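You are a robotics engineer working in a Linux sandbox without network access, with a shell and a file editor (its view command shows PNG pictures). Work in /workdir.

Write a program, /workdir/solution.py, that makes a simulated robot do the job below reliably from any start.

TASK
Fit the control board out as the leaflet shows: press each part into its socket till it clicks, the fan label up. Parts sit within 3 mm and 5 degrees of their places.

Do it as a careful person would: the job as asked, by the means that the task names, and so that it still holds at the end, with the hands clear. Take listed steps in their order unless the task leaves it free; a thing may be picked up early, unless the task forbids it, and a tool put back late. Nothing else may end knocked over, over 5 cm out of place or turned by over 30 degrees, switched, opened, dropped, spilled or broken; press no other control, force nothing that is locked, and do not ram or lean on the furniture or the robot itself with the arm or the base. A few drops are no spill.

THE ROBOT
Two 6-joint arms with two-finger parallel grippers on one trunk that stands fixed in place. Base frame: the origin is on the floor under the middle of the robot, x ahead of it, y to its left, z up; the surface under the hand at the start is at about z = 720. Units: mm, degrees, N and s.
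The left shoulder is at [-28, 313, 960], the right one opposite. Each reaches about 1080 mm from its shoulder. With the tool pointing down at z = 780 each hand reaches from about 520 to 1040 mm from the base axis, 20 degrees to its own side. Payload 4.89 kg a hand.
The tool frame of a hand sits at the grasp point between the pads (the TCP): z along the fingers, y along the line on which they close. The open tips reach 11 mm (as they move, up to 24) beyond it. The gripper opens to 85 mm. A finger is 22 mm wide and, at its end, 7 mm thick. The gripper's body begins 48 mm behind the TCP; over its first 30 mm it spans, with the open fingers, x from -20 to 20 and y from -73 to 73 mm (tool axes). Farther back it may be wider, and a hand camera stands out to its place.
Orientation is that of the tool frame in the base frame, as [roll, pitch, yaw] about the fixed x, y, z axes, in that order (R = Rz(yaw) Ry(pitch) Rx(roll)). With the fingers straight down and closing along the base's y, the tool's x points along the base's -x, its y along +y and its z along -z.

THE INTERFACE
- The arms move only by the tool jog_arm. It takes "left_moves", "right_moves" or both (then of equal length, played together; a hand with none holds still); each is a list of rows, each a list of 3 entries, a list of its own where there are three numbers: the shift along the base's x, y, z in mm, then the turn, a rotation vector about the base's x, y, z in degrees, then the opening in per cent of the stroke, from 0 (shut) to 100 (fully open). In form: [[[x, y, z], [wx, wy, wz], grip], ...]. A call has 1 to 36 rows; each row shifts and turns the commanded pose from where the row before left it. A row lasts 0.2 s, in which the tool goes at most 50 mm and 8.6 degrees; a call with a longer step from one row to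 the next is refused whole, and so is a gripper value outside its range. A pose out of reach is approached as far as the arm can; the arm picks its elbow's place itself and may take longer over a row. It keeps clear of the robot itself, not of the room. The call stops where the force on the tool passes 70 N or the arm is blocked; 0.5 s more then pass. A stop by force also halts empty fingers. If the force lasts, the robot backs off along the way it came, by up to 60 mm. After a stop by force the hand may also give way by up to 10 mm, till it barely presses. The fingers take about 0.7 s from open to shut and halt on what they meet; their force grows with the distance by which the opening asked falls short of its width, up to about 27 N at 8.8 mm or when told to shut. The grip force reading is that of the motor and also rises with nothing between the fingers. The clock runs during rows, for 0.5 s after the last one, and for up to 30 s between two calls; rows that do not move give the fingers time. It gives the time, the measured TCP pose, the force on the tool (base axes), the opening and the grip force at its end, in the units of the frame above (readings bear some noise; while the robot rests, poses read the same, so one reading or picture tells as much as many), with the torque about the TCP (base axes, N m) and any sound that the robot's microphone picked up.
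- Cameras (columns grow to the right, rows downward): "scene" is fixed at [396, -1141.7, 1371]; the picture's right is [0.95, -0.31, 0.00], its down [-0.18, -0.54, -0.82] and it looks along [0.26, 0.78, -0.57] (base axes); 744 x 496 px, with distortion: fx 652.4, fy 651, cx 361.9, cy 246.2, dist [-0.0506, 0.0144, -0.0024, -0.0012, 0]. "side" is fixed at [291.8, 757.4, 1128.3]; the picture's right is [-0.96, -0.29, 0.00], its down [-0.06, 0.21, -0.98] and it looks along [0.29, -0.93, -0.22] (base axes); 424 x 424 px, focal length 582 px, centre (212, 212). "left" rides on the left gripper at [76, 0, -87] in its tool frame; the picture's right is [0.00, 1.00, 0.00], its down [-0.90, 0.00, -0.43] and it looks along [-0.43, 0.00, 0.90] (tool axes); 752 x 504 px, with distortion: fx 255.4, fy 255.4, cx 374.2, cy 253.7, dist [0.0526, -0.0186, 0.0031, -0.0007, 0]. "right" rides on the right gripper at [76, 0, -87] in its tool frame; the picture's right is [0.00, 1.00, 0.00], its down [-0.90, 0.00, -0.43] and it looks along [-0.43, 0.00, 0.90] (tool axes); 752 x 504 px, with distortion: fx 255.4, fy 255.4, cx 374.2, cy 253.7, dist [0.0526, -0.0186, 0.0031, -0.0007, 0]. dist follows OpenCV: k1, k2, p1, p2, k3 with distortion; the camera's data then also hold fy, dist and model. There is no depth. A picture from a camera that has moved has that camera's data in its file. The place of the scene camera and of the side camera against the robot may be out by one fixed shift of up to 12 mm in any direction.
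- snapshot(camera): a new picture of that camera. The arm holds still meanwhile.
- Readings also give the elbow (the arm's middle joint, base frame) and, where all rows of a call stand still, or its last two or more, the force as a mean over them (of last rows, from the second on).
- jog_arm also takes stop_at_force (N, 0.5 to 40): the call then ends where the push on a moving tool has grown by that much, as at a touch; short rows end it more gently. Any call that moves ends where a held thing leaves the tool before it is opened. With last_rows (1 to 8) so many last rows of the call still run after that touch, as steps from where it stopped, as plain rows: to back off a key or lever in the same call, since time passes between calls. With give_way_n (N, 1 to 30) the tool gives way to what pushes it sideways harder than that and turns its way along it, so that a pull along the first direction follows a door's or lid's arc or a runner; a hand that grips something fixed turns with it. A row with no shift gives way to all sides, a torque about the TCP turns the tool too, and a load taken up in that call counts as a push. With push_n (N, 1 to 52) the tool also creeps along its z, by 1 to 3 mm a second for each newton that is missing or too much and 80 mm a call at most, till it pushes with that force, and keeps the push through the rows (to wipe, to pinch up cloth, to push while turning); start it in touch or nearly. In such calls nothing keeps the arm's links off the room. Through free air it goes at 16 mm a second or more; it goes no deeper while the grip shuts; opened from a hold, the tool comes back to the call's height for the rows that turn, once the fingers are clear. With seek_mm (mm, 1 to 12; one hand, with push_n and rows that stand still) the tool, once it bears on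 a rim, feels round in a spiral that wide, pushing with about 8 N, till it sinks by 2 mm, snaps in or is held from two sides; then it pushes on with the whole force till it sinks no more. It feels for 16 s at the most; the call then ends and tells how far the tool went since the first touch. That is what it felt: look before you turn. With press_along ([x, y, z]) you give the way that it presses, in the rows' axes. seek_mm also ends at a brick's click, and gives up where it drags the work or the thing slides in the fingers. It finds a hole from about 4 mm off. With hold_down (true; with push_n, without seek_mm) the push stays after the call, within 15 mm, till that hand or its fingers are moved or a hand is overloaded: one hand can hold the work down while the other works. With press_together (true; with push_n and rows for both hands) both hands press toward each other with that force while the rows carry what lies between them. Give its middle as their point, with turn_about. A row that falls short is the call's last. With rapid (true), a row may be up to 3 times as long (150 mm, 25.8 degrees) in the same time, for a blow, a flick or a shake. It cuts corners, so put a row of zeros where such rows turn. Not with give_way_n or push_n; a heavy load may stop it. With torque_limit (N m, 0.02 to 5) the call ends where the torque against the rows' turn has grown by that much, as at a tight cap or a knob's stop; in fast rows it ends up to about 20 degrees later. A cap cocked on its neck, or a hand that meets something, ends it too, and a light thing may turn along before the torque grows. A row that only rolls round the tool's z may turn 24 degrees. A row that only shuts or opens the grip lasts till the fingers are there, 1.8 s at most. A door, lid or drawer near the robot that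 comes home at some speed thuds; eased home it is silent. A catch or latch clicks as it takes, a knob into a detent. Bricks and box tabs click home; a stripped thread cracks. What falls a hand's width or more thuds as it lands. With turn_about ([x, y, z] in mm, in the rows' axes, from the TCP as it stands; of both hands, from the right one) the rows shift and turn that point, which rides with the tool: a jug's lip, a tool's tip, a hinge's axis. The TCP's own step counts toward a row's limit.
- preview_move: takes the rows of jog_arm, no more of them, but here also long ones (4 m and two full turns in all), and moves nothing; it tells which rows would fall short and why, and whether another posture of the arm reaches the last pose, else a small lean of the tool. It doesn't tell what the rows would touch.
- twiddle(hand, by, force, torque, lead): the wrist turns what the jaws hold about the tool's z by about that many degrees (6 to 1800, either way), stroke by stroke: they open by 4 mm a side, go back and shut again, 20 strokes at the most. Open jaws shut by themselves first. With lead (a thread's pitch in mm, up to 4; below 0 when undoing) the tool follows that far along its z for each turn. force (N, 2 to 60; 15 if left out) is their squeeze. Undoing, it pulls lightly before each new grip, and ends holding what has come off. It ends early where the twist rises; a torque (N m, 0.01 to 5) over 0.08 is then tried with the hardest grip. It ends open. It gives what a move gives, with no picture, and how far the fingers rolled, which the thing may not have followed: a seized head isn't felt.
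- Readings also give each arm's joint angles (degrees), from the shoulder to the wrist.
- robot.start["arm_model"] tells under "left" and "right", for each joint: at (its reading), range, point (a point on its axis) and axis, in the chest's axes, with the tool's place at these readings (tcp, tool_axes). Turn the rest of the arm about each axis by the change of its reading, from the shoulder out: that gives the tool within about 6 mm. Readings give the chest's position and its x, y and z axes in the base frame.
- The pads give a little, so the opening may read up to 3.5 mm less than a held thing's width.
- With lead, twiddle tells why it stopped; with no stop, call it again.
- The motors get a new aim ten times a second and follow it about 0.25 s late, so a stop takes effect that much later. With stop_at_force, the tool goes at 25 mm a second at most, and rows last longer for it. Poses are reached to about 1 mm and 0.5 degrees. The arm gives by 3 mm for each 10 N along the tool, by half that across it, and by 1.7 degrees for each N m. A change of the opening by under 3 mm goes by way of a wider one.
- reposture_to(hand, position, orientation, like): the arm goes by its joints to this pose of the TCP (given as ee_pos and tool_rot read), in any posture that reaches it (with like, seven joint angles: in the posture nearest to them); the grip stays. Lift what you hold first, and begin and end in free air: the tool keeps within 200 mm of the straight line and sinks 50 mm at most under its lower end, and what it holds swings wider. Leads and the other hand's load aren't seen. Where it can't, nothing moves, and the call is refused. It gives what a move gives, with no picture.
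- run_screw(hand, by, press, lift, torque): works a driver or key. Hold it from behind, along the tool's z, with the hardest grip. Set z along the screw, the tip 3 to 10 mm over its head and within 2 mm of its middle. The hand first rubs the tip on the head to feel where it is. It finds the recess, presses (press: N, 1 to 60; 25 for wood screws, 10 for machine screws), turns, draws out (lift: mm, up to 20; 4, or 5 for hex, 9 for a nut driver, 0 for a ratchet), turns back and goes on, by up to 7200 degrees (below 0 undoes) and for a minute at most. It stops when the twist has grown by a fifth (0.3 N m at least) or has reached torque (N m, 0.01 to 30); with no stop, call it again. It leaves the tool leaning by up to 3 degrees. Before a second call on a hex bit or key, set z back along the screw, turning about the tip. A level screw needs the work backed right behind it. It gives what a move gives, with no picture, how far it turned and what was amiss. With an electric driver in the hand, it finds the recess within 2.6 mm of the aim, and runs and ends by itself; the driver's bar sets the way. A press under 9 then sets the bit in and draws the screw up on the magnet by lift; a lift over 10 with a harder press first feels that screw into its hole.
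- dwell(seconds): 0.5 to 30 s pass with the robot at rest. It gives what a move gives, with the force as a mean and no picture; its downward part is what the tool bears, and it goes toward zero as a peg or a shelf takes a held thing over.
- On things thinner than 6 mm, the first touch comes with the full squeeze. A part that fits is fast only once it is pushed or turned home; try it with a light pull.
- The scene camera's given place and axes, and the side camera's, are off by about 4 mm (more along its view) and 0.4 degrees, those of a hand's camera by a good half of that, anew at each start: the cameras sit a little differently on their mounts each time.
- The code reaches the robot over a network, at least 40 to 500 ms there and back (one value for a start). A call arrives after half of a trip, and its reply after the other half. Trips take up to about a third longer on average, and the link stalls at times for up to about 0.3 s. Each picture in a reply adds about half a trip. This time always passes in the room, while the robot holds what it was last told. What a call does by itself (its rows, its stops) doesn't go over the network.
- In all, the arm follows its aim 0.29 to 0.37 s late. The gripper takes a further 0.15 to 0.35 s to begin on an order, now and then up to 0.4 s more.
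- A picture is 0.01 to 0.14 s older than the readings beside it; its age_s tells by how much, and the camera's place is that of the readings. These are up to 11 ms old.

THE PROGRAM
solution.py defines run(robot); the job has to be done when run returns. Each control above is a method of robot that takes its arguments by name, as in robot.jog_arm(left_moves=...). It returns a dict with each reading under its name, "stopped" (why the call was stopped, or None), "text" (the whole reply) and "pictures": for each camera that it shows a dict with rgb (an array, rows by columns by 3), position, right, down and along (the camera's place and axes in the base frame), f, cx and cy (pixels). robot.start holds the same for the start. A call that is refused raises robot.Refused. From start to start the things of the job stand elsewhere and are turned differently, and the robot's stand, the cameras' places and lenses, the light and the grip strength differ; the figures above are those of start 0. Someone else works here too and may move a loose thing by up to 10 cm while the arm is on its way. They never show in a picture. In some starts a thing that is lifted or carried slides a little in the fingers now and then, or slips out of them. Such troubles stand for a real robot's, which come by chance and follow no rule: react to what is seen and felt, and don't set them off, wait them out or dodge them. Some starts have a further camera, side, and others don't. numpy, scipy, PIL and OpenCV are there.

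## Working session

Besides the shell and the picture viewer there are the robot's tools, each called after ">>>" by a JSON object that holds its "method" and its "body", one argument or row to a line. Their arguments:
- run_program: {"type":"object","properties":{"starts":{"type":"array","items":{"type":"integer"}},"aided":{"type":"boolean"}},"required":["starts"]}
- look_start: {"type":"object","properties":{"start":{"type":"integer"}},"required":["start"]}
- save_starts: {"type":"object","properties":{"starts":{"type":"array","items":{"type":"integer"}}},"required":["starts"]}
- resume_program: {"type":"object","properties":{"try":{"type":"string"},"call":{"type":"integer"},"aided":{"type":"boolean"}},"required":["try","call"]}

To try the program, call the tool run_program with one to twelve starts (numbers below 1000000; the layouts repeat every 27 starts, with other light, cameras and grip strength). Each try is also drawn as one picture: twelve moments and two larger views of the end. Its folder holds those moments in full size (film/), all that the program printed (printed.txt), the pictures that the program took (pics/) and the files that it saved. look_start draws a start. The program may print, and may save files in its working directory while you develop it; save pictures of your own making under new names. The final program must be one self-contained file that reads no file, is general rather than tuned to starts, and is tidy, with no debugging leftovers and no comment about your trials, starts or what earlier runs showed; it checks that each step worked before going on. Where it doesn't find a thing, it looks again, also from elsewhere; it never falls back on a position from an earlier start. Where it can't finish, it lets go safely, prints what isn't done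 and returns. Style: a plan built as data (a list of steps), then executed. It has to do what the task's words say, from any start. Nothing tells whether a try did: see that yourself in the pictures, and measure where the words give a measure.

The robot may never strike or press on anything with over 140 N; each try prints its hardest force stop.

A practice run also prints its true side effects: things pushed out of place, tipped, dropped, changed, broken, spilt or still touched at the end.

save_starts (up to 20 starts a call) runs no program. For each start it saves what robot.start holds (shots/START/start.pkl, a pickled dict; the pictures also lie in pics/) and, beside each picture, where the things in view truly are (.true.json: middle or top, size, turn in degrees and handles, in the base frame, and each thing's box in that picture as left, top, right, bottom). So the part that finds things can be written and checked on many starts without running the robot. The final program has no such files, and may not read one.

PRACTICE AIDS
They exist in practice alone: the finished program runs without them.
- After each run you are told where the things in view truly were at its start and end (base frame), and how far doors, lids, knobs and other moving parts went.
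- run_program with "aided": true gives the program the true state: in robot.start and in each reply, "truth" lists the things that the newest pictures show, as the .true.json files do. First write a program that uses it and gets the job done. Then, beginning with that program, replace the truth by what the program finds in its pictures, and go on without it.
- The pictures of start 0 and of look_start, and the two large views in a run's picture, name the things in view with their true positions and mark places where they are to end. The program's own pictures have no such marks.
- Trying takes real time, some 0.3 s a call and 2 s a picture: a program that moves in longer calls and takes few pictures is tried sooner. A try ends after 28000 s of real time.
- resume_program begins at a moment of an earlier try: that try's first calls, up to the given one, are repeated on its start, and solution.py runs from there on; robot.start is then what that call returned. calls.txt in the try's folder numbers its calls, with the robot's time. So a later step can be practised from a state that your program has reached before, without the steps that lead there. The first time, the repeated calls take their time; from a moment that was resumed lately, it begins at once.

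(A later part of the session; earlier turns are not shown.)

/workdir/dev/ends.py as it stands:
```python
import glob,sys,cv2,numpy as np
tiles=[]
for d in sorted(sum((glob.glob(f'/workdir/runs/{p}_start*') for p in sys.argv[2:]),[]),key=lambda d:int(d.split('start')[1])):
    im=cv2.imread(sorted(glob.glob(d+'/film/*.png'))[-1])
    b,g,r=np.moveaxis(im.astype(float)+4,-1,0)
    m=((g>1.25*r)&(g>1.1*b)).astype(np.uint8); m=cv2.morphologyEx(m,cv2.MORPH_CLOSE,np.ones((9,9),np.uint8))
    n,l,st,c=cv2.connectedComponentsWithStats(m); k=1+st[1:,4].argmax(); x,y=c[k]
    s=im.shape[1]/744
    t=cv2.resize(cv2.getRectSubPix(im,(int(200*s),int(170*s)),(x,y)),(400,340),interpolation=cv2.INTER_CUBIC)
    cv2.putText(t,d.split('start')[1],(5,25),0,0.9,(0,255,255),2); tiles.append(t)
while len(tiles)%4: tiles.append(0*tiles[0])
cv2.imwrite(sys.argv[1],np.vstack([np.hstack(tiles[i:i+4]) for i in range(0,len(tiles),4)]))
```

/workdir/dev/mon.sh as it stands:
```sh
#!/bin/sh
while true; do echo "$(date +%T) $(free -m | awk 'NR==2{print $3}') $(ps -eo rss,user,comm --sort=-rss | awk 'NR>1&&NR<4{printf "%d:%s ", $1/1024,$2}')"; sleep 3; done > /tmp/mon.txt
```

View /tmp/ends1.png

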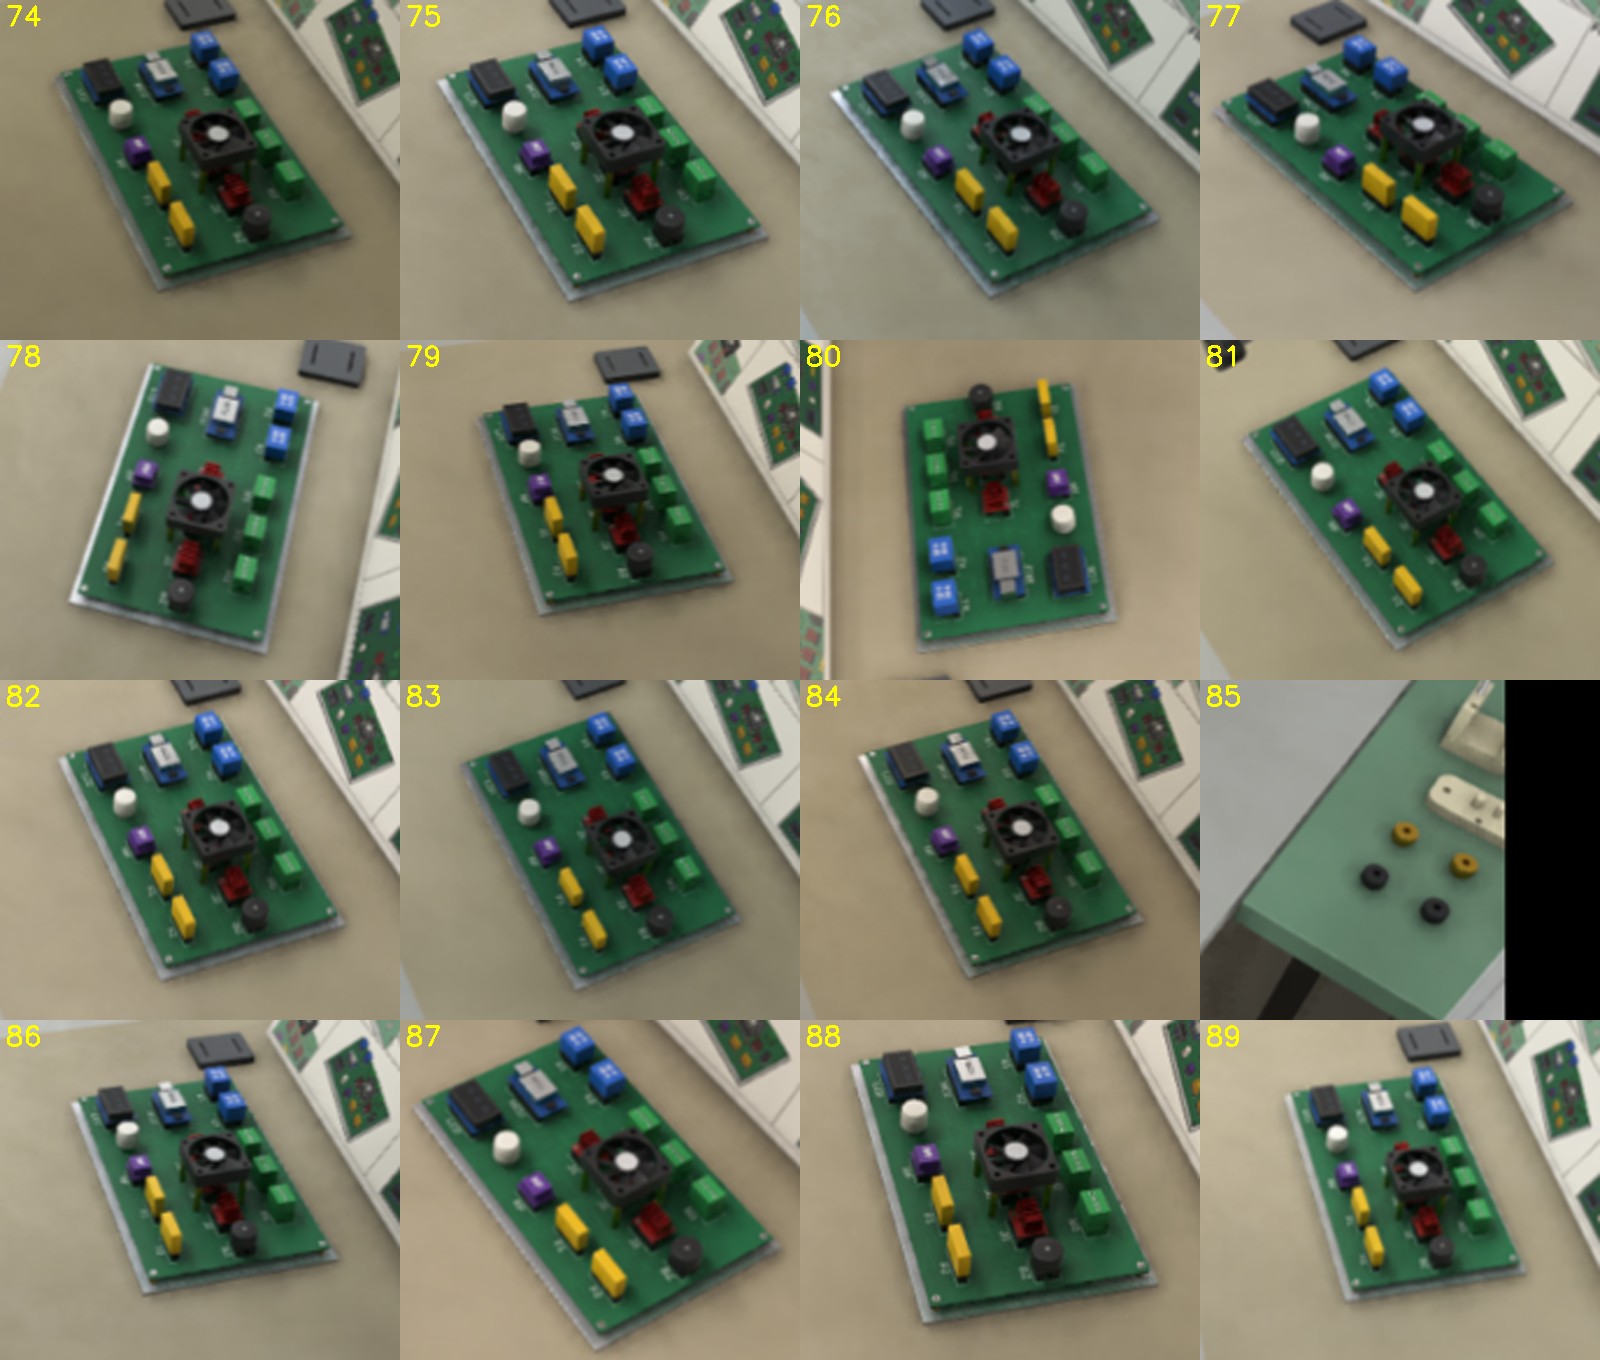

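>>> {"method": "run_program", "body": {
  "starts": [90,91,92,93,94,95],
  "aided": false
}}

```text
start 90: the program ran to its end; ended at 1030 s after 416 calls; force stops 0; side effects: none; picture: runs/029_start90/film.png
truly, at the start (base frame, mm): controller module middle [558.0, -139.0, 729.0], turned 53.0 degrees; motor driver middle [792.0, -443.0, 731.0], turned 130.0 degrees; motor driver middle [676.0, -607.0, 731.0], turned -173.0 degrees; motor driver middle [566.0, -219.0, 731.0], turned -138.0 degrees; relay middle [554.0, -521.0, 732.0], turned -179.0 degrees; relay middle [694.0, -233.0, 732.0], turned 139.0 degrees; terminal plug middle [676.0, -653.0, 731.0], turned -36.0 degrees; terminal plug middle [754.0, -629.0, 731.0], turned 61.0 degrees; terminal plug middle [615.0, -672.0, 731.0], turned 51.0 degrees; fuse middle [560.0, -274.0, 724.0], turned 126.0 degrees; fuse middle [825.0, -160.0, 724.0], turned 120.0 degrees; display module middle [763.0, -153.0, 729.0], turned 2.0 degrees; radio module middle [557.0, -406.0, 729.0], turned -175.0 degrees; buzzer middle [456.0, -371.0, 730.0], turned -118.0 degrees; push-on knob middle [797.0, -502.0, 728.0], turned -85.0 degrees; cooling fan middle [527.0, -612.0, 727.0], turned 141.0 degrees
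truly, at the end (base frame, mm): controller module middle [687.0, -361.0, 743.0], turned -90.0 degrees; motor driver middle [689.0, -516.0, 745.0], turned -91.0 degrees; motor driver middle [689.0, -476.0, 745.0], turned -89.0 degrees; motor driver middle [689.0, -436.0, 745.0], turned -90.0 degrees; relay middle [739.0, -384.0, 746.0], turned -90.0 degrees; relay middle [739.0, -342.0, 746.0], turned -90.0 degrees; terminal plug middle [737.0, -516.0, 744.0], turned -90.0 degrees; terminal plug middle [737.0, -436.0, 744.0], turned 90.0 degrees; terminal plug middle [737.0, -476.0, 744.0], turned -90.0 degrees; fuse middle [633.0, -490.0, 747.0], turned 90.0 degrees; fuse middle [633.0, -536.0, 747.0], turned 90.0 degrees; display module middle [635.0, -352.0, 743.0], turned -90.0 degrees; radio module middle [633.0, -444.0, 741.0], turned -90.0 degrees; buzzer middle [691.0, -550.0, 744.0], turned 90.0 degrees; push-on knob middle [633.0, -402.0, 748.0], turned -60.0 degrees; cooling fan middle [689.0, -476.0, 769.0], turned -180.0 degrees
All parts are fitted.

start 91: the program ran to its end; ended at 982 s after 408 calls; force stops 0; side effects: none; picture: runs/029_start91/film.png
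truly, at the start (base frame, mm): controller module middle [633.0, -165.0, 729.0], turned -92.0 degrees; motor driver middle [718.0, -161.0, 731.0], turned 27.0 degrees; motor driver middle [471.0, -156.0, 731.0], turned 36.0 degrees; motor driver middle [625.0, -86.0, 731.0], turned 1.0 degrees; relay middle [562.0, -294.0, 732.0], turned -142.0 degrees; relay middle [615.0, -220.0, 732.0], turned 159.0 degrees; terminal plug middle [700.0, -551.0, 731.0], turned 60.0 degrees; terminal plug middle [853.0, -403.0, 731.0], turned -135.0 degrees; terminal plug middle [810.0, -554.0, 731.0], turned 3.0 degrees; fuse middle [588.0, -139.0, 724.0], turned -83.0 degrees; fuse middle [609.0, -322.0, 724.0], turned -85.0 degrees; display module middle [806.0, -73.0, 729.0], turned 110.0 degrees; radio module middle [613.0, -265.0, 729.0], turned -19.0 degrees; buzzer middle [679.0, -603.0, 730.0], turned 86.0 degrees; push-on knob middle [689.0, -669.0, 728.0], turned -26.0 degrees; cooling fan middle [573.0, -483.0, 727.0], turned 1.0 degrees
truly, at the end (base frame, mm): controller module middle [737.0, -261.0, 743.0], turned -90.0 degrees; motor driver middle [739.0, -336.0, 745.0], turned -90.0 degrees; motor driver middle [739.0, -416.0, 745.0], turned -91.0 degrees; motor driver middle [739.0, -376.0, 745.0], turned -91.0 degrees; relay middle [789.0, -242.0, 746.0], turned -90.0 degrees; relay middle [789.0, -284.0, 746.0], turned -90.0 degrees; terminal plug middle [787.0, -375.0, 744.0], turned -90.0 degrees; terminal plug middle [787.0, -415.0, 744.0], turned 90.0 degrees; terminal plug middle [787.0, -336.0, 744.0], turned -90.0 degrees; fuse middle [683.0, -389.0, 747.0], turned 90.0 degrees; fuse middle [683.0, -435.0, 747.0], turned 90.0 degrees; display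 module middle [685.0, -252.0, 743.0], turned -90.0 degrees; radio module middle [683.0, -344.0, 741.0], turned -90.0 degrees; buzzer middle [741.0, -450.0, 744.0], turned 88.0 degrees; push-on knob middle [683.0, -302.0, 748.0], turned 4.0 degrees; cooling fan middle [739.0, -376.0, 769.0], turned 0.0 degrees
J1: the fingers did not close well on the motor driver.
All parts are fitted.

start 92: the program ran to its end; ended at 909 s after 383 calls; force stops 0; side effects: none; picture: runs/029_start92/film.png
truly, at the start (base frame, mm): controller module middle [558.0, -367.0, 729.0], turned -32.0 degrees; motor driver middle [854.0, -338.0, 731.0], turned 92.0 degrees; motor driver middle [572.0, -129.0, 731.0], turned 136.0 degrees; motor driver middle [630.0, -76.0, 731.0], turned 18.0 degrees; relay middle [765.0, -158.0, 732.0], turned 151.0 degrees; relay middle [847.0, -449.0, 732.0], turned 110.0 degrees; terminal plug middle [560.0, -452.0, 731.0], turned -126.0 degrees; terminal plug middle [689.0, -506.0, 731.0], turned -42.0 degrees; terminal plug middle [692.0, -551.0, 731.0], turned -108.0 degrees; fuse middle [696.0, -50.0, 724.0], turned 124.0 degrees; fuse middle [868.0, -85.0, 724.0], turned -28.0 degrees; display module middle [711.0, -161.0, 729.0], turned -115.0 degrees; radio module middle [628.0, -29.0, 729.0], turned -55.0 degrees; buzzer middle [678.0, -612.0, 730.0], turned 153.0 degrees; push-on knob middle [514.0, -232.0, 728.0], turned -168.0 degrees; cooling fan middle [573.0, -541.0, 727.0], turned 71.0 degrees
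truly, at the end (base frame, mm): controller module middle [737.0, -261.0, 743.0], turned -90.0 degrees; motor driver middle [739.0, -416.0, 745.0], turned -89.0 degrees; motor driver middle [739.0, -336.0, 745.0], turned -90.0 degrees; motor driver middle [739.0, -376.0, 745.0], turned -89.0 degrees; relay middle [789.0, -283.0, 746.0], turned -90.0 degrees; relay middle [789.0, -242.0, 746.0], turned -90.0 degrees; terminal plug middle [787.0, -336.0, 744.0], turned -90.0 degrees; terminal plug middle [787.0, -375.0, 744.0], turned -90.0 degrees; terminal plug middle [787.0, -416.0, 744.0], turned -90.0 degrees; fuse middle [683.0, -390.0, 747.0], turned 90.0 degrees; fuse middle [683.0, -436.0, 747.0], turned 90.0 degrees; display module middle [685.0, -252.0, 743.0], turned -90.0 degrees; radio module middle [683.0, -343.0, 741.0], turned -90.0 degrees; buzzer middle [741.0, -450.0, 744.0], turned 92.0 degrees; push-on knob middle [683.0, -302.0, 748.0], turned 177.0 degrees; cooling fan middle [739.0, -376.0, 769.0], turned 90.0 degrees
All parts are fitted.

start 93: the program ran to its end; ended at 1308 s after 502 calls; force stops 0; side effects: none; picture: runs/029_start93/film.png
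truly, at the start (base frame, mm): controller module middle [594.0, -402.0, 729.0], turned 92.0 degrees; motor driver middle [576.0, -268.0, 731.0], turned 151.0 degrees; motor driver middle [491.0, -269.0, 731.0], turned -46.0 degrees; motor driver middle [734.0, -180.0, 731.0], turned -9.0 degrees; relay middle [515.0, -353.0, 732.0], turned 38.0 degrees; relay middle [743.0, -76.0, 732.0], turned -104.0 degrees; terminal plug middle [627.0, -605.0, 731.0], turned -126.0 degrees; terminal plug middle [527.0, -615.0, 731.0], turned 27.0 degrees; terminal plug middle [692.0, -584.0, 731.0], turned 115.0 degrees; fuse middle [639.0, -479.0, 726.0], turned -146.0 degrees; fuse middle [910.0, -135.0, 724.0], turned 104.0 degrees; display module middle [611.0, -175.0, 729.0], turned -166.0 degrees; radio module middle [782.0, -118.0, 729.0], turned 97.0 degrees; buzzer middle [455.0, -391.0, 730.0], turned 44.0 degrees; push-on knob middle [555.0, -462.0, 728.0], turned 127.0 degrees; cooling fan middle [606.0, -691.0, 727.0], turned 155.0 degrees
truly, at the end (base frame, mm): controller module middle [737.0, -311.0, 743.0], turned -90.0 degrees; motor driver middle [739.0, -426.0, 745.0], turned -91.0 degrees; motor driver middle [739.0, -466.0, 745.0], turned -90.0 degrees; motor driver middle [739.0, -386.0, 745.0], turned -90.0 degrees; relay middle [789.0, -334.0, 746.0], turned -90.0 degrees; relay middle [789.0, -292.0, 746.0], turned -90.0 degrees; terminal plug middle [787.0, -426.0, 744.0], turned 90.0 degrees; terminal plug middle [787.0, -386.0, 744.0], turned 90.0 degrees; terminal plug middle [787.0, -466.0, 744.0], turned 90.0 degrees; fuse middle [683.0, -486.0, 747.0], turned 90.0 degrees; fuse middle [683.0, -440.0, 747.0], turned 90.0 degrees; display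 module middle [685.0, -302.0, 743.0], turned -90.0 degrees; radio module middle [683.0, -394.0, 741.0], turned -90.0 degrees; buzzer middle [741.0, -500.0, 744.0], turned -91.0 degrees; push-on knob middle [683.0, -352.0, 748.0], turned 155.0 degrees; cooling fan middle [739.0, -426.0, 769.0], turned 180.0 degrees
J1: the motor driver is not where it was.
K1: the relay slipped out of the fingers.
K1: the relay slipped out of the fingers.
F2: the fingers did not close well on the fuse.
All parts are fitted.

start 94: the program ran to its end; ended at 1170 s after 421 calls; force stops 0; side effects: none; picture: runs/029_start94/film.png
truly, at the start (base frame, mm): controller module middle [583.0, -247.0, 729.0], turned 146.0 degrees; motor driver middle [596.0, -143.0, 731.0], turned -162.0 degrees; motor driver middle [758.0, -153.0, 731.0], turned 162.0 degrees; motor driver middle [802.0, -198.0, 731.0], turned -97.0 degrees; relay middle [703.0, -137.0, 732.0], turned -112.0 degrees; relay middle [590.0, -426.0, 732.0], turned -59.0 degrees; terminal plug middle [592.0, -491.0, 731.0], turned -108.0 degrees; terminal plug middle [809.0, -700.0, 731.0], turned 145.0 degrees; terminal plug middle [566.0, -629.0, 731.0], turned -153.0 degrees; fuse middle [732.0, -292.0, 724.0], turned 10.0 degrees; fuse middle [822.0, -143.0, 724.0], turned -106.0 degrees; display module middle [699.0, -232.0, 729.0], turned -138.0 degrees; radio module middle [576.0, -359.0, 729.0], turned 49.0 degrees; buzzer middle [782.0, -635.0, 730.0], turned -130.0 degrees; push-on knob middle [756.0, -708.0, 728.0], turned -46.0 degrees; cooling fan middle [697.0, -663.0, 727.0], turned -5.0 degrees
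truly, at the end (base frame, mm): controller module middle [737.0, -361.0, 743.0], turned -90.0 degrees; motor driver middle [739.0, -436.0, 745.0], turned -90.0 degrees; motor driver middle [739.0, -476.0, 745.0], turned -90.0 degrees; motor driver middle [739.0, -516.0, 745.0], turned -90.0 degrees; relay middle [789.0, -384.0, 746.0], turned -90.0 degrees; relay middle [789.0, -341.0, 746.0], turned -90.0 degrees; terminal plug middle [787.0, -476.0, 744.0], turned -90.0 degrees; terminal plug middle [787.0, -516.0, 744.0], turned 90.0 degrees; terminal plug middle [787.0, -436.0, 744.0], turned -90.0 degrees; fuse middle [683.0, -536.0, 747.0], turned 90.0 degrees; fuse middle [683.0, -490.0, 747.0], turned 90.0 degrees; display module middle [685.0, -352.0, 743.0], turned -90.0 degrees; radio module middle [683.0, -444.0, 741.0], turned -90.0 degrees; buzzer middle [741.0, -550.0, 744.0], turned 88.0 degrees; push-on knob middle [683.0, -402.0, 748.0], turned -15.0 degrees; cooling fan middle [739.0, -476.0, 769.0], turned 0.0 degrees
All parts are fitted.

start 95: the program ran to its end; ended at 1064 s after 443 calls; force stops 0; side effects: none; picture: runs/029_start95/film.png
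truly, at the start (base frame, mm): controller module middle [886.0, -152.0, 729.0], turned -144.0 degrees; motor driver middle [758.0, -316.0, 731.0], turned 34.0 degrees; motor driver middle [892.0, -88.0, 731.0], turned -27.0 degrees; motor driver middle [756.0, -64.0, 731.0], turned -56.0 degrees; relay middle [991.0, -347.0, 732.0], turned 5.0 degrees; relay middle [766.0, -267.0, 732.0], turned -156.0 degrees; terminal plug middle [645.0, -421.0, 731.0], turned -65.0 degrees; terminal plug middle [755.0, -472.0, 731.0], turned 158.0 degrees; terminal plug middle [932.0, -704.0, 731.0], turned 63.0 degrees; fuse middle [813.0, -223.0, 724.0], turned 91.0 degrees; fuse middle [991.0, -279.0, 724.0], turned -115.0 degrees; display module middle [983.0, -558.0, 729.0], turned 139.0 degrees; radio module middle [630.0, -470.0, 729.0], turned 82.0 degrees; buzzer middle [685.0, -299.0, 730.0], turned 107.0 degrees; push-on knob middle [714.0, -561.0, 728.0], turned -26.0 degrees; cooling fan middle [859.0, -643.0, 727.0], turned 38.0 degrees
truly, at the end (base frame, mm): controller module middle [887.0, -311.0, 743.0], turned -90.0 degrees; motor driver middle [889.0, -466.0, 745.0], turned -89.0 degrees; motor driver middle [889.0, -386.0, 745.0], turned -91.0 degrees; motor driver middle [889.0, -426.0, 745.0], turned -90.0 degrees; relay middle [939.0, -334.0, 746.0], turned -90.0 degrees; relay middle [939.0, -291.0, 746.0], turned -90.0 degrees; terminal plug middle [937.0, -466.0, 744.0], turned -90.0 degrees; terminal plug middle [937.0, -426.0, 744.0], turned 90.0 degrees; terminal plug middle [937.0, -386.0, 744.0], turned 90.0 degrees; fuse middle [833.0, -440.0, 747.0], turned 90.0 degrees; fuse middle [833.0, -486.0, 747.0], turned 90.0 degrees; display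 module middle [835.0, -302.0, 743.0], turned -90.0 degrees; radio module middle [833.0, -394.0, 741.0], turned -90.0 degrees; buzzer middle [891.0, -500.0, 744.0], turned 90.0 degrees; push-on knob middle [833.0, -352.0, 748.0], turned 2.0 degrees; cooling fan middle [889.0, -426.0, 769.0], turned 90.0 degrees
All parts are fitted.
```

>>> {"method": "run_program", "body": {
  "starts": [96,97,98,99,100],
  "aided": false
}}

```text
start 96: the program ran to its end; ended at 850 s after 366 calls; force stops 0; side effects: none; picture: runs/030_start96/film.png
truly, at the start (base frame, mm): controller module middle [481.0, -223.0, 729.0], turned 159.0 degrees; motor driver middle [664.0, -131.0, 731.0], turned 63.0 degrees; motor driver middle [718.0, -169.0, 731.0], turned -62.0 degrees; motor driver middle [602.0, -357.0, 731.0], turned 71.0 degrees; relay middle [523.0, -161.0, 732.0], turned -133.0 degrees; relay middle [566.0, -439.0, 732.0], turned -95.0 degrees; terminal plug middle [753.0, -572.0, 731.0], turned 90.0 degrees; terminal plug middle [853.0, -392.0, 731.0], turned -64.0 degrees; terminal plug middle [852.0, -320.0, 731.0], turned 71.0 degrees; fuse middle [592.0, -181.0, 724.0], turned 89.0 degrees; fuse middle [591.0, -85.0, 724.0], turned 8.0 degrees; display module middle [753.0, -64.0, 729.0], turned 142.0 degrees; radio module middle [848.0, -273.0, 729.0], turned 125.0 degrees; buzzer middle [549.0, -212.0, 730.0], turned -179.0 degrees; push-on knob middle [663.0, -618.0, 728.0], turned -105.0 degrees; cooling fan middle [790.0, -628.0, 727.0], turned 2.0 degrees
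truly, at the end (base frame, mm): controller module middle [737.0, -261.0, 743.0], turned -90.0 degrees; motor driver middle [739.0, -336.0, 745.0], turned -90.0 degrees; motor driver middle [739.0, -416.0, 745.0], turned -89.0 degrees; motor driver middle [739.0, -376.0, 745.0], turned -90.0 degrees; relay middle [789.0, -283.0, 746.0], turned -90.0 degrees; relay middle [789.0, -242.0, 746.0], turned -90.0 degrees; terminal plug middle [787.0, -336.0, 744.0], turned 90.0 degrees; terminal plug middle [787.0, -416.0, 744.0], turned -90.0 degrees; terminal plug middle [787.0, -375.0, 744.0], turned -90.0 degrees; fuse middle [683.0, -436.0, 747.0], turned 90.0 degrees; fuse middle [683.0, -390.0, 747.0], turned 90.0 degrees; display module middle [685.0, -252.0, 743.0], turned -90.0 degrees; radio module middle [683.0, -344.0, 741.0], turned -90.0 degrees; buzzer middle [741.0, -450.0, 744.0], turned 89.0 degrees; push-on knob middle [683.0, -302.0, 748.0], turned -63.0 degrees; cooling fan middle [739.0, -376.0, 769.0], turned 0.0 degrees
All parts are fitted.

start 97: the program ran to its end; ended at 1155 s after 419 calls; force stops 0; side effects: none; picture: runs/030_start97/film.png
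truly, at the start (base frame, mm): controller module middle [887.0, -98.0, 729.0], turned 123.0 degrees; motor driver middle [668.0, -167.0, 731.0], turned -17.0 degrees; motor driver middle [497.0, -169.0, 731.0], turned 161.0 degrees; motor driver middle [809.0, -86.0, 731.0], turned -132.0 degrees; relay middle [710.0, -223.0, 732.0], turned -140.0 degrees; relay middle [637.0, -218.0, 732.0], turned 112.0 degrees; terminal plug middle [671.0, -602.0, 731.0], turned 79.0 degrees; terminal plug middle [695.0, -667.0, 731.0], turned -48.0 degrees; terminal plug middle [464.0, -365.0, 731.0], turned -65.0 degrees; fuse middle [539.0, -236.0, 724.0], turned -166.0 degrees; fuse middle [675.0, -111.0, 724.0], turned -42.0 degrees; display module middle [554.0, -103.0, 729.0], turned 160.0 degrees; radio module middle [512.0, -378.0, 729.0], turned 20.0 degrees; buzzer middle [561.0, -350.0, 730.0], turned -172.0 degrees; push-on knob middle [516.0, -564.0, 728.0], turned -44.0 degrees; cooling fan middle [597.0, -575.0, 727.0], turned 55.0 degrees
truly, at the end (base frame, mm): controller module middle [687.0, -311.0, 743.0], turned -90.0 degrees; motor driver middle [689.0, -466.0, 745.0], turned -90.0 degrees; motor driver middle [689.0, -386.0, 745.0], turned -90.0 degrees; motor driver middle [689.0, -426.0, 745.0], turned -90.0 degrees; relay middle [739.0, -334.0, 746.0], turned -90.0 degrees; relay middle [739.0, -292.0, 746.0], turned -90.0 degrees; terminal plug middle [737.0, -426.0, 744.0], turned 90.0 degrees; terminal plug middle [737.0, -386.0, 744.0], turned -90.0 degrees; terminal plug middle [737.0, -466.0, 744.0], turned -90.0 degrees; fuse middle [633.0, -486.0, 747.0], turned 90.0 degrees; fuse middle [633.0, -440.0, 747.0], turned 90.0 degrees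; display module middle [635.0, -302.0, 743.0], turned -90.0 degrees; radio module middle [633.0, -394.0, 741.0], turned -90.0 degrees; buzzer middle [691.0, -500.0, 744.0], turned 90.0 degrees; push-on knob middle [633.0, -352.0, 748.0], turned -13.0 degrees; cooling fan middle [689.0, -426.0, 769.0], turned 91.0 degrees
MCU: the fingers did not close well on the controller.
All parts are fitted.

start 98: the program ran to its end; ended at 1066 s after 439 calls; force stops 0; side effects: none; picture: runs/030_start98/film.png
truly, at the start (base frame, mm): controller module middle [566.0, -442.0, 729.0], turned 130.0 degrees; motor driver middle [619.0, -361.0, 731.0], turned -78.0 degrees; motor driver middle [710.0, -43.0, 731.0], turned 94.0 degrees; motor driver middle [460.0, -220.0, 731.0], turned -124.0 degrees; relay middle [752.0, -56.0, 732.0], turned 5.0 degrees; relay middle [568.0, -279.0, 732.0], turned 108.0 degrees; terminal plug middle [727.0, -531.0, 731.0], turned -65.0 degrees; terminal plug middle [554.0, -560.0, 731.0], turned 180.0 degrees; terminal plug middle [603.0, -542.0, 731.0], turned 55.0 degrees; fuse middle [747.0, -165.0, 724.0], turned -114.0 degrees; fuse middle [624.0, -133.0, 724.0], turned -27.0 degrees; display module middle [499.0, -372.0, 729.0], turned -46.0 degrees; radio module middle [511.0, -173.0, 729.0], turned -80.0 degrees; buzzer middle [817.0, -509.0, 730.0], turned -134.0 degrees; push-on knob middle [833.0, -91.0, 728.0], turned 64.0 degrees; cooling fan middle [666.0, -550.0, 727.0], turned -59.0 degrees
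truly, at the end (base frame, mm): controller module middle [737.0, -261.0, 743.0], turned -90.0 degrees; motor driver middle [739.0, -376.0, 745.0], turned -90.0 degrees; motor driver middle [739.0, -416.0, 745.0], turned -90.0 degrees; motor driver middle [739.0, -336.0, 745.0], turned -90.0 degrees; relay middle [789.0, -283.0, 746.0], turned -90.0 degrees; relay middle [789.0, -242.0, 746.0], turned -90.0 degrees; terminal plug middle [787.0, -375.0, 744.0], turned -90.0 degrees; terminal plug middle [787.0, -335.0, 744.0], turned 90.0 degrees; terminal plug middle [787.0, -415.0, 744.0], turned -90.0 degrees; fuse middle [683.0, -436.0, 747.0], turned 90.0 degrees; fuse middle [683.0, -390.0, 747.0], turned 90.0 degrees; display module middle [685.0, -252.0, 743.0], turned -90.0 degrees; radio module middle [683.0, -344.0, 741.0], turned -90.0 degrees; buzzer middle [741.0, -450.0, 744.0], turned 89.0 degrees; push-on knob middle [683.0, -302.0, 748.0], turned 37.0 degrees; cooling fan middle [739.0, -376.0, 769.0], turned 0.0 degrees
RF: the radio slipped out of the fingers.
RF: the radio slipped out of the fingers.
All parts are fitted.

start 99: the program ran to its end; ended at 935 s after 393 calls; force stops 0; side effects: none; picture: runs/030_start99/film.png
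truly, at the start (base frame, mm): controller module middle [611.0, -146.0, 729.0], turned 123.0 degrees; motor driver middle [580.0, -266.0, 731.0], turned -118.0 degrees; motor driver middle [796.0, -479.0, 731.0], turned 122.0 degrees; motor driver middle [613.0, -215.0, 731.0], turned -49.0 degrees; relay middle [555.0, -456.0, 732.0], turned 24.0 degrees; relay middle [716.0, -168.0, 732.0], turned -173.0 degrees; terminal plug middle [680.0, -732.0, 731.0], turned -77.0 degrees; terminal plug middle [637.0, -620.0, 731.0], turned -11.0 degrees; terminal plug middle [514.0, -464.0, 731.0], turned 106.0 degrees; fuse middle [830.0, -155.0, 724.0], turned 114.0 degrees; fuse middle [801.0, -328.0, 724.0], turned 87.0 degrees; display module middle [453.0, -416.0, 729.0], turned -39.0 degrees; radio module middle [503.0, -166.0, 729.0], turned 12.0 degrees; buzzer middle [534.0, -551.0, 730.0], turned 165.0 degrees; push-on knob middle [465.0, -553.0, 728.0], turned -86.0 degrees; cooling fan middle [778.0, -631.0, 727.0], turned 33.0 degrees
truly, at the end (base frame, mm): controller module middle [687.0, -361.0, 743.0], turned -90.0 degrees; motor driver middle [689.0, -476.0, 745.0], turned -90.0 degrees; motor driver middle [689.0, -516.0, 745.0], turned -90.0 degrees; motor driver middle [689.0, -436.0, 745.0], turned -90.0 degrees; relay middle [739.0, -384.0, 746.0], turned -90.0 degrees; relay middle [739.0, -341.0, 746.0], turned -90.0 degrees; terminal plug middle [737.0, -436.0, 744.0], turned -90.0 degrees; terminal plug middle [737.0, -516.0, 744.0], turned -90.0 degrees; terminal plug middle [737.0, -476.0, 744.0], turned 90.0 degrees; fuse middle [633.0, -490.0, 747.0], turned 90.0 degrees; fuse middle [633.0, -536.0, 747.0], turned 90.0 degrees;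 display module middle [635.0, -352.0, 743.0], turned -90.0 degrees; radio module middle [633.0, -444.0, 741.0], turned -90.0 degrees; buzzer middle [691.0, -550.0, 744.0], turned 89.0 degrees; push-on knob middle [633.0, -402.0, 748.0], turned -56.0 degrees; cooling fan middle [689.0, -476.0, 769.0], turned 91.0 degrees
All parts are fitted.

start 100: the program ran to its end; ended at 851 s after 368 calls; force stops 0; side effects: none; picture: runs/030_start100/film.png
truly, at the start (base frame, mm): controller module middle [693.0, -229.0, 729.0], turned -6.0 degrees; motor driver middle [808.0, -125.0, 731.0], turned -75.0 degrees; motor driver middle [806.0, -176.0, 731.0], turned -13.0 degrees; motor driver middle [636.0, -351.0, 731.0], turned -78.0 degrees; relay middle [661.0, -432.0, 732.0], turned 27.0 degrees; relay middle [657.0, -483.0, 732.0], turned -154.0 degrees; terminal plug middle [575.0, -445.0, 731.0], turned -172.0 degrees; terminal plug middle [864.0, -672.0, 731.0], turned -161.0 degrees; terminal plug middle [761.0, -711.0, 731.0], turned -122.0 degrees; fuse middle [762.0, -170.0, 724.0], turned -5.0 degrees; fuse middle [556.0, -327.0, 724.0], turned -55.0 degrees; display module middle [782.0, -244.0, 729.0], turned -26.0 degrees; radio module middle [802.0, -651.0, 729.0], turned 45.0 degrees; buzzer middle [579.0, -500.0, 730.0], turned -62.0 degrees; push-on knob middle [751.0, -636.0, 728.0], turned -2.0 degrees; cooling fan middle [512.0, -432.0, 727.0], turned 37.0 degrees
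truly, at the end (base frame, mm): controller module middle [787.0, -362.0, 743.0], turned -90.0 degrees; motor driver middle [789.0, -476.0, 745.0], turned -89.0 degrees; motor driver middle [789.0, -516.0, 745.0], turned -90.0 degrees; motor driver middle [789.0, -436.0, 745.0], turned -90.0 degrees; relay middle [839.0, -342.0, 746.0], turned -90.0 degrees; relay middle [839.0, -384.0, 746.0], turned -90.0 degrees; terminal plug middle [837.0, -516.0, 744.0], turned 90.0 degrees; terminal plug middle [837.0, -476.0, 744.0], turned 90.0 degrees; terminal plug middle [837.0, -436.0, 744.0], turned -90.0 degrees; fuse middle [733.0, -536.0, 747.0], turned 90.0 degrees; fuse middle [733.0, -490.0, 747.0], turned 90.0 degrees; display module middle [735.0, -352.0, 743.0], turned -90.0 degrees; radio module middle [733.0, -444.0, 741.0], turned -90.0 degrees; buzzer middle [791.0, -550.0, 744.0], turned -89.0 degrees; push-on knob middle [733.0, -402.0, 748.0], turned 27.0 degrees; cooling fan middle [789.0, -476.0, 769.0], turned 90.0 degrees
All parts are fitted.
```

```bash
cd /workdir; sed -i 's/(g>1.25\*r)&(g>1.1\*b)/(g>1.6*r)\&(g>1.2*b)/' dev/ends.py; python3 dev/ends.py /tmp/ends2.png 029 030; mkdir -p /tmp/x; python3 - <<'E'
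import cv2,glob
im=cv2.imread(sorted(glob.glob('/workdir/runs/028_start85/film/*.png'))[-1]); cv2.imwrite('/tmp/end85.png',cv2.resize(im,None,fx=1.8,fy=1.8,interpolation=cv2.INTER_CUBIC))
E
```

```text
(no output)
```

View /tmp/end85.png

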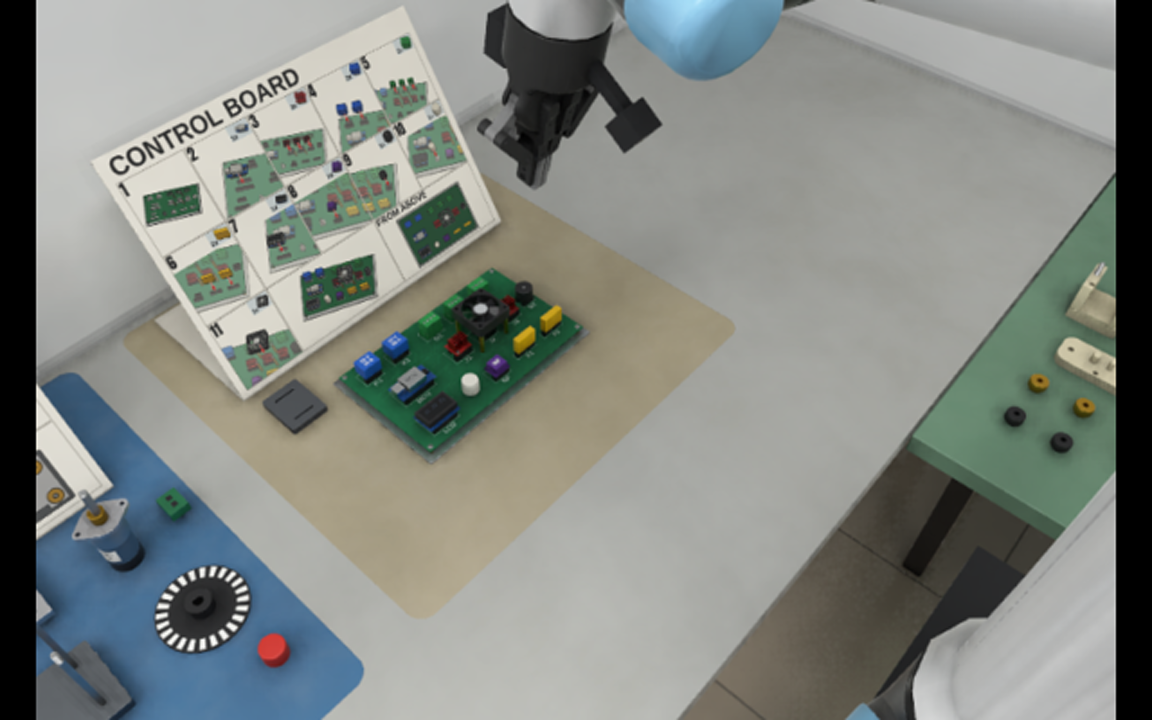

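View /tmp/ends2.png

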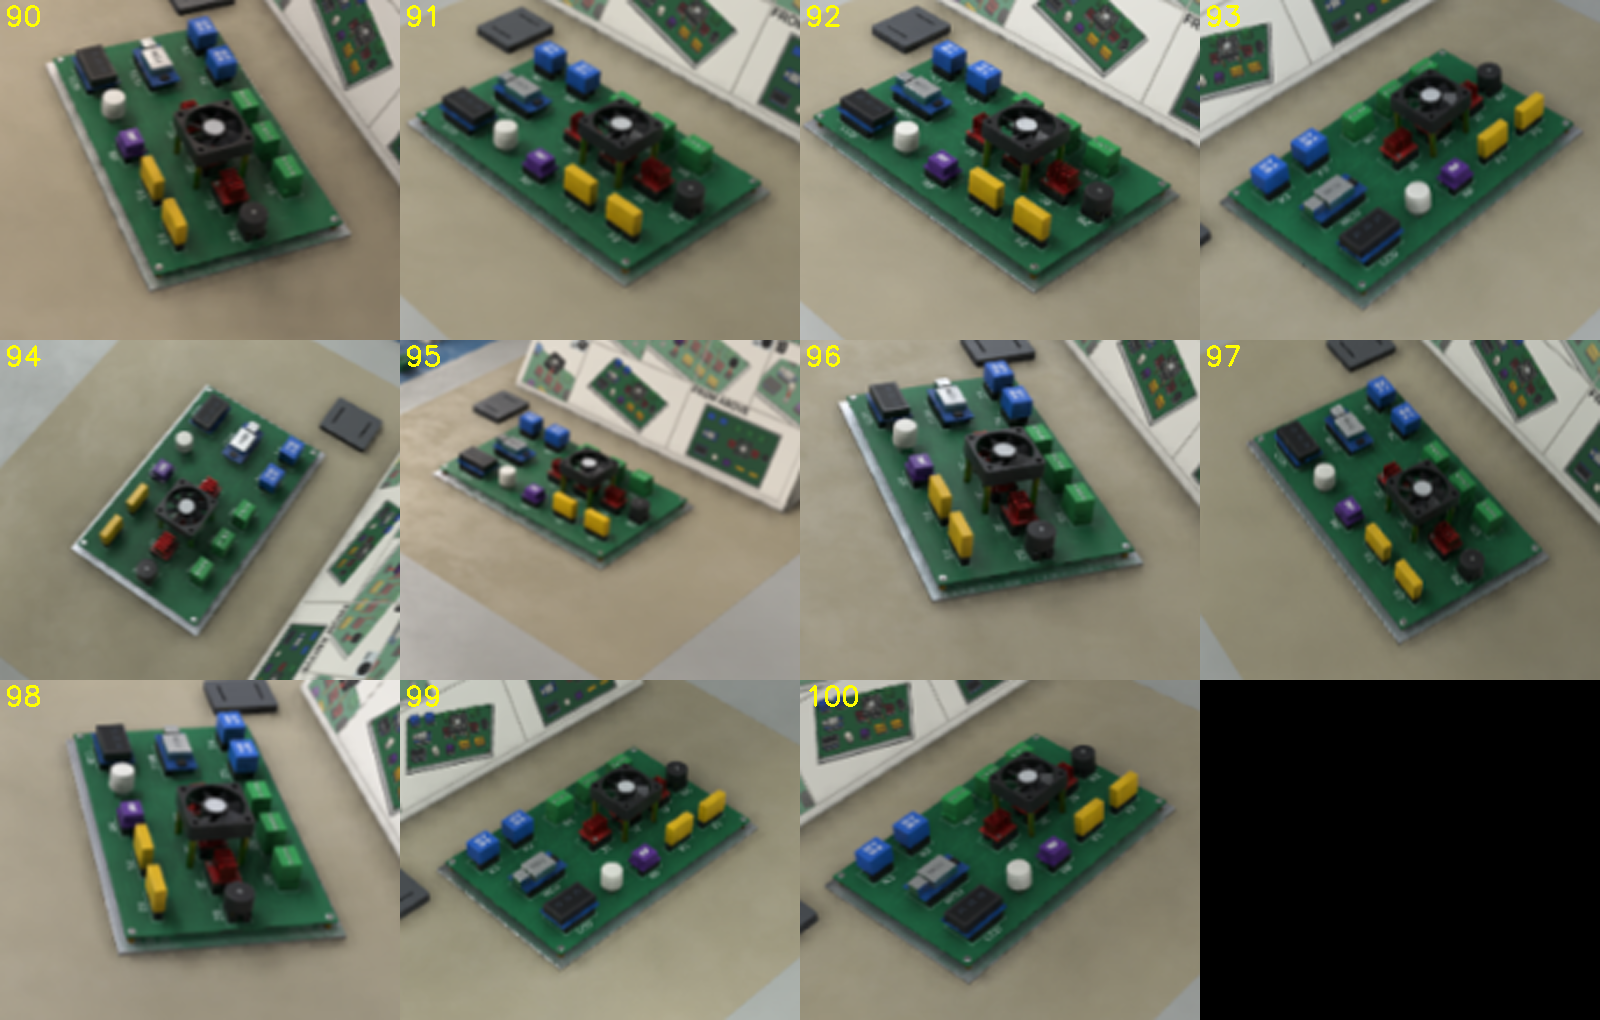

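```bash
cd /workdir; pkill -f dev/mon.sh; pkill -f mon.sh; for p in "slipped" "did not close" "not where" "Not done" "All parts"; do echo "$p: $(cat runs/0{27,28,29,30}_*/printed.txt | grep -c "$p") in $(grep -l "$p" runs/0{27,28,29,30}_*/printed.txt | wc -l) tries"; done; cat runs/0{27,28,29,30}_*/printed.txt | grep -vc "slipped\|did not close\|not where\|All parts"; md5sum solution.py runs/0{27,28,29,30}_*/solution.py | cut -d' ' -f1 | sort | uniq -c; grep -nE "open\(|pickle|truth|start [0-9]|trial" solution.py
```

```text
slipped: 18 in 8 tries
did not close: 6 in 6 tries
not where: 4 in 4 tries
Not done: 0 in 0 tries
All parts: 27 in 27 tries
0
     28 ad479fabe0dca4593f7f4ab11b562f72
```

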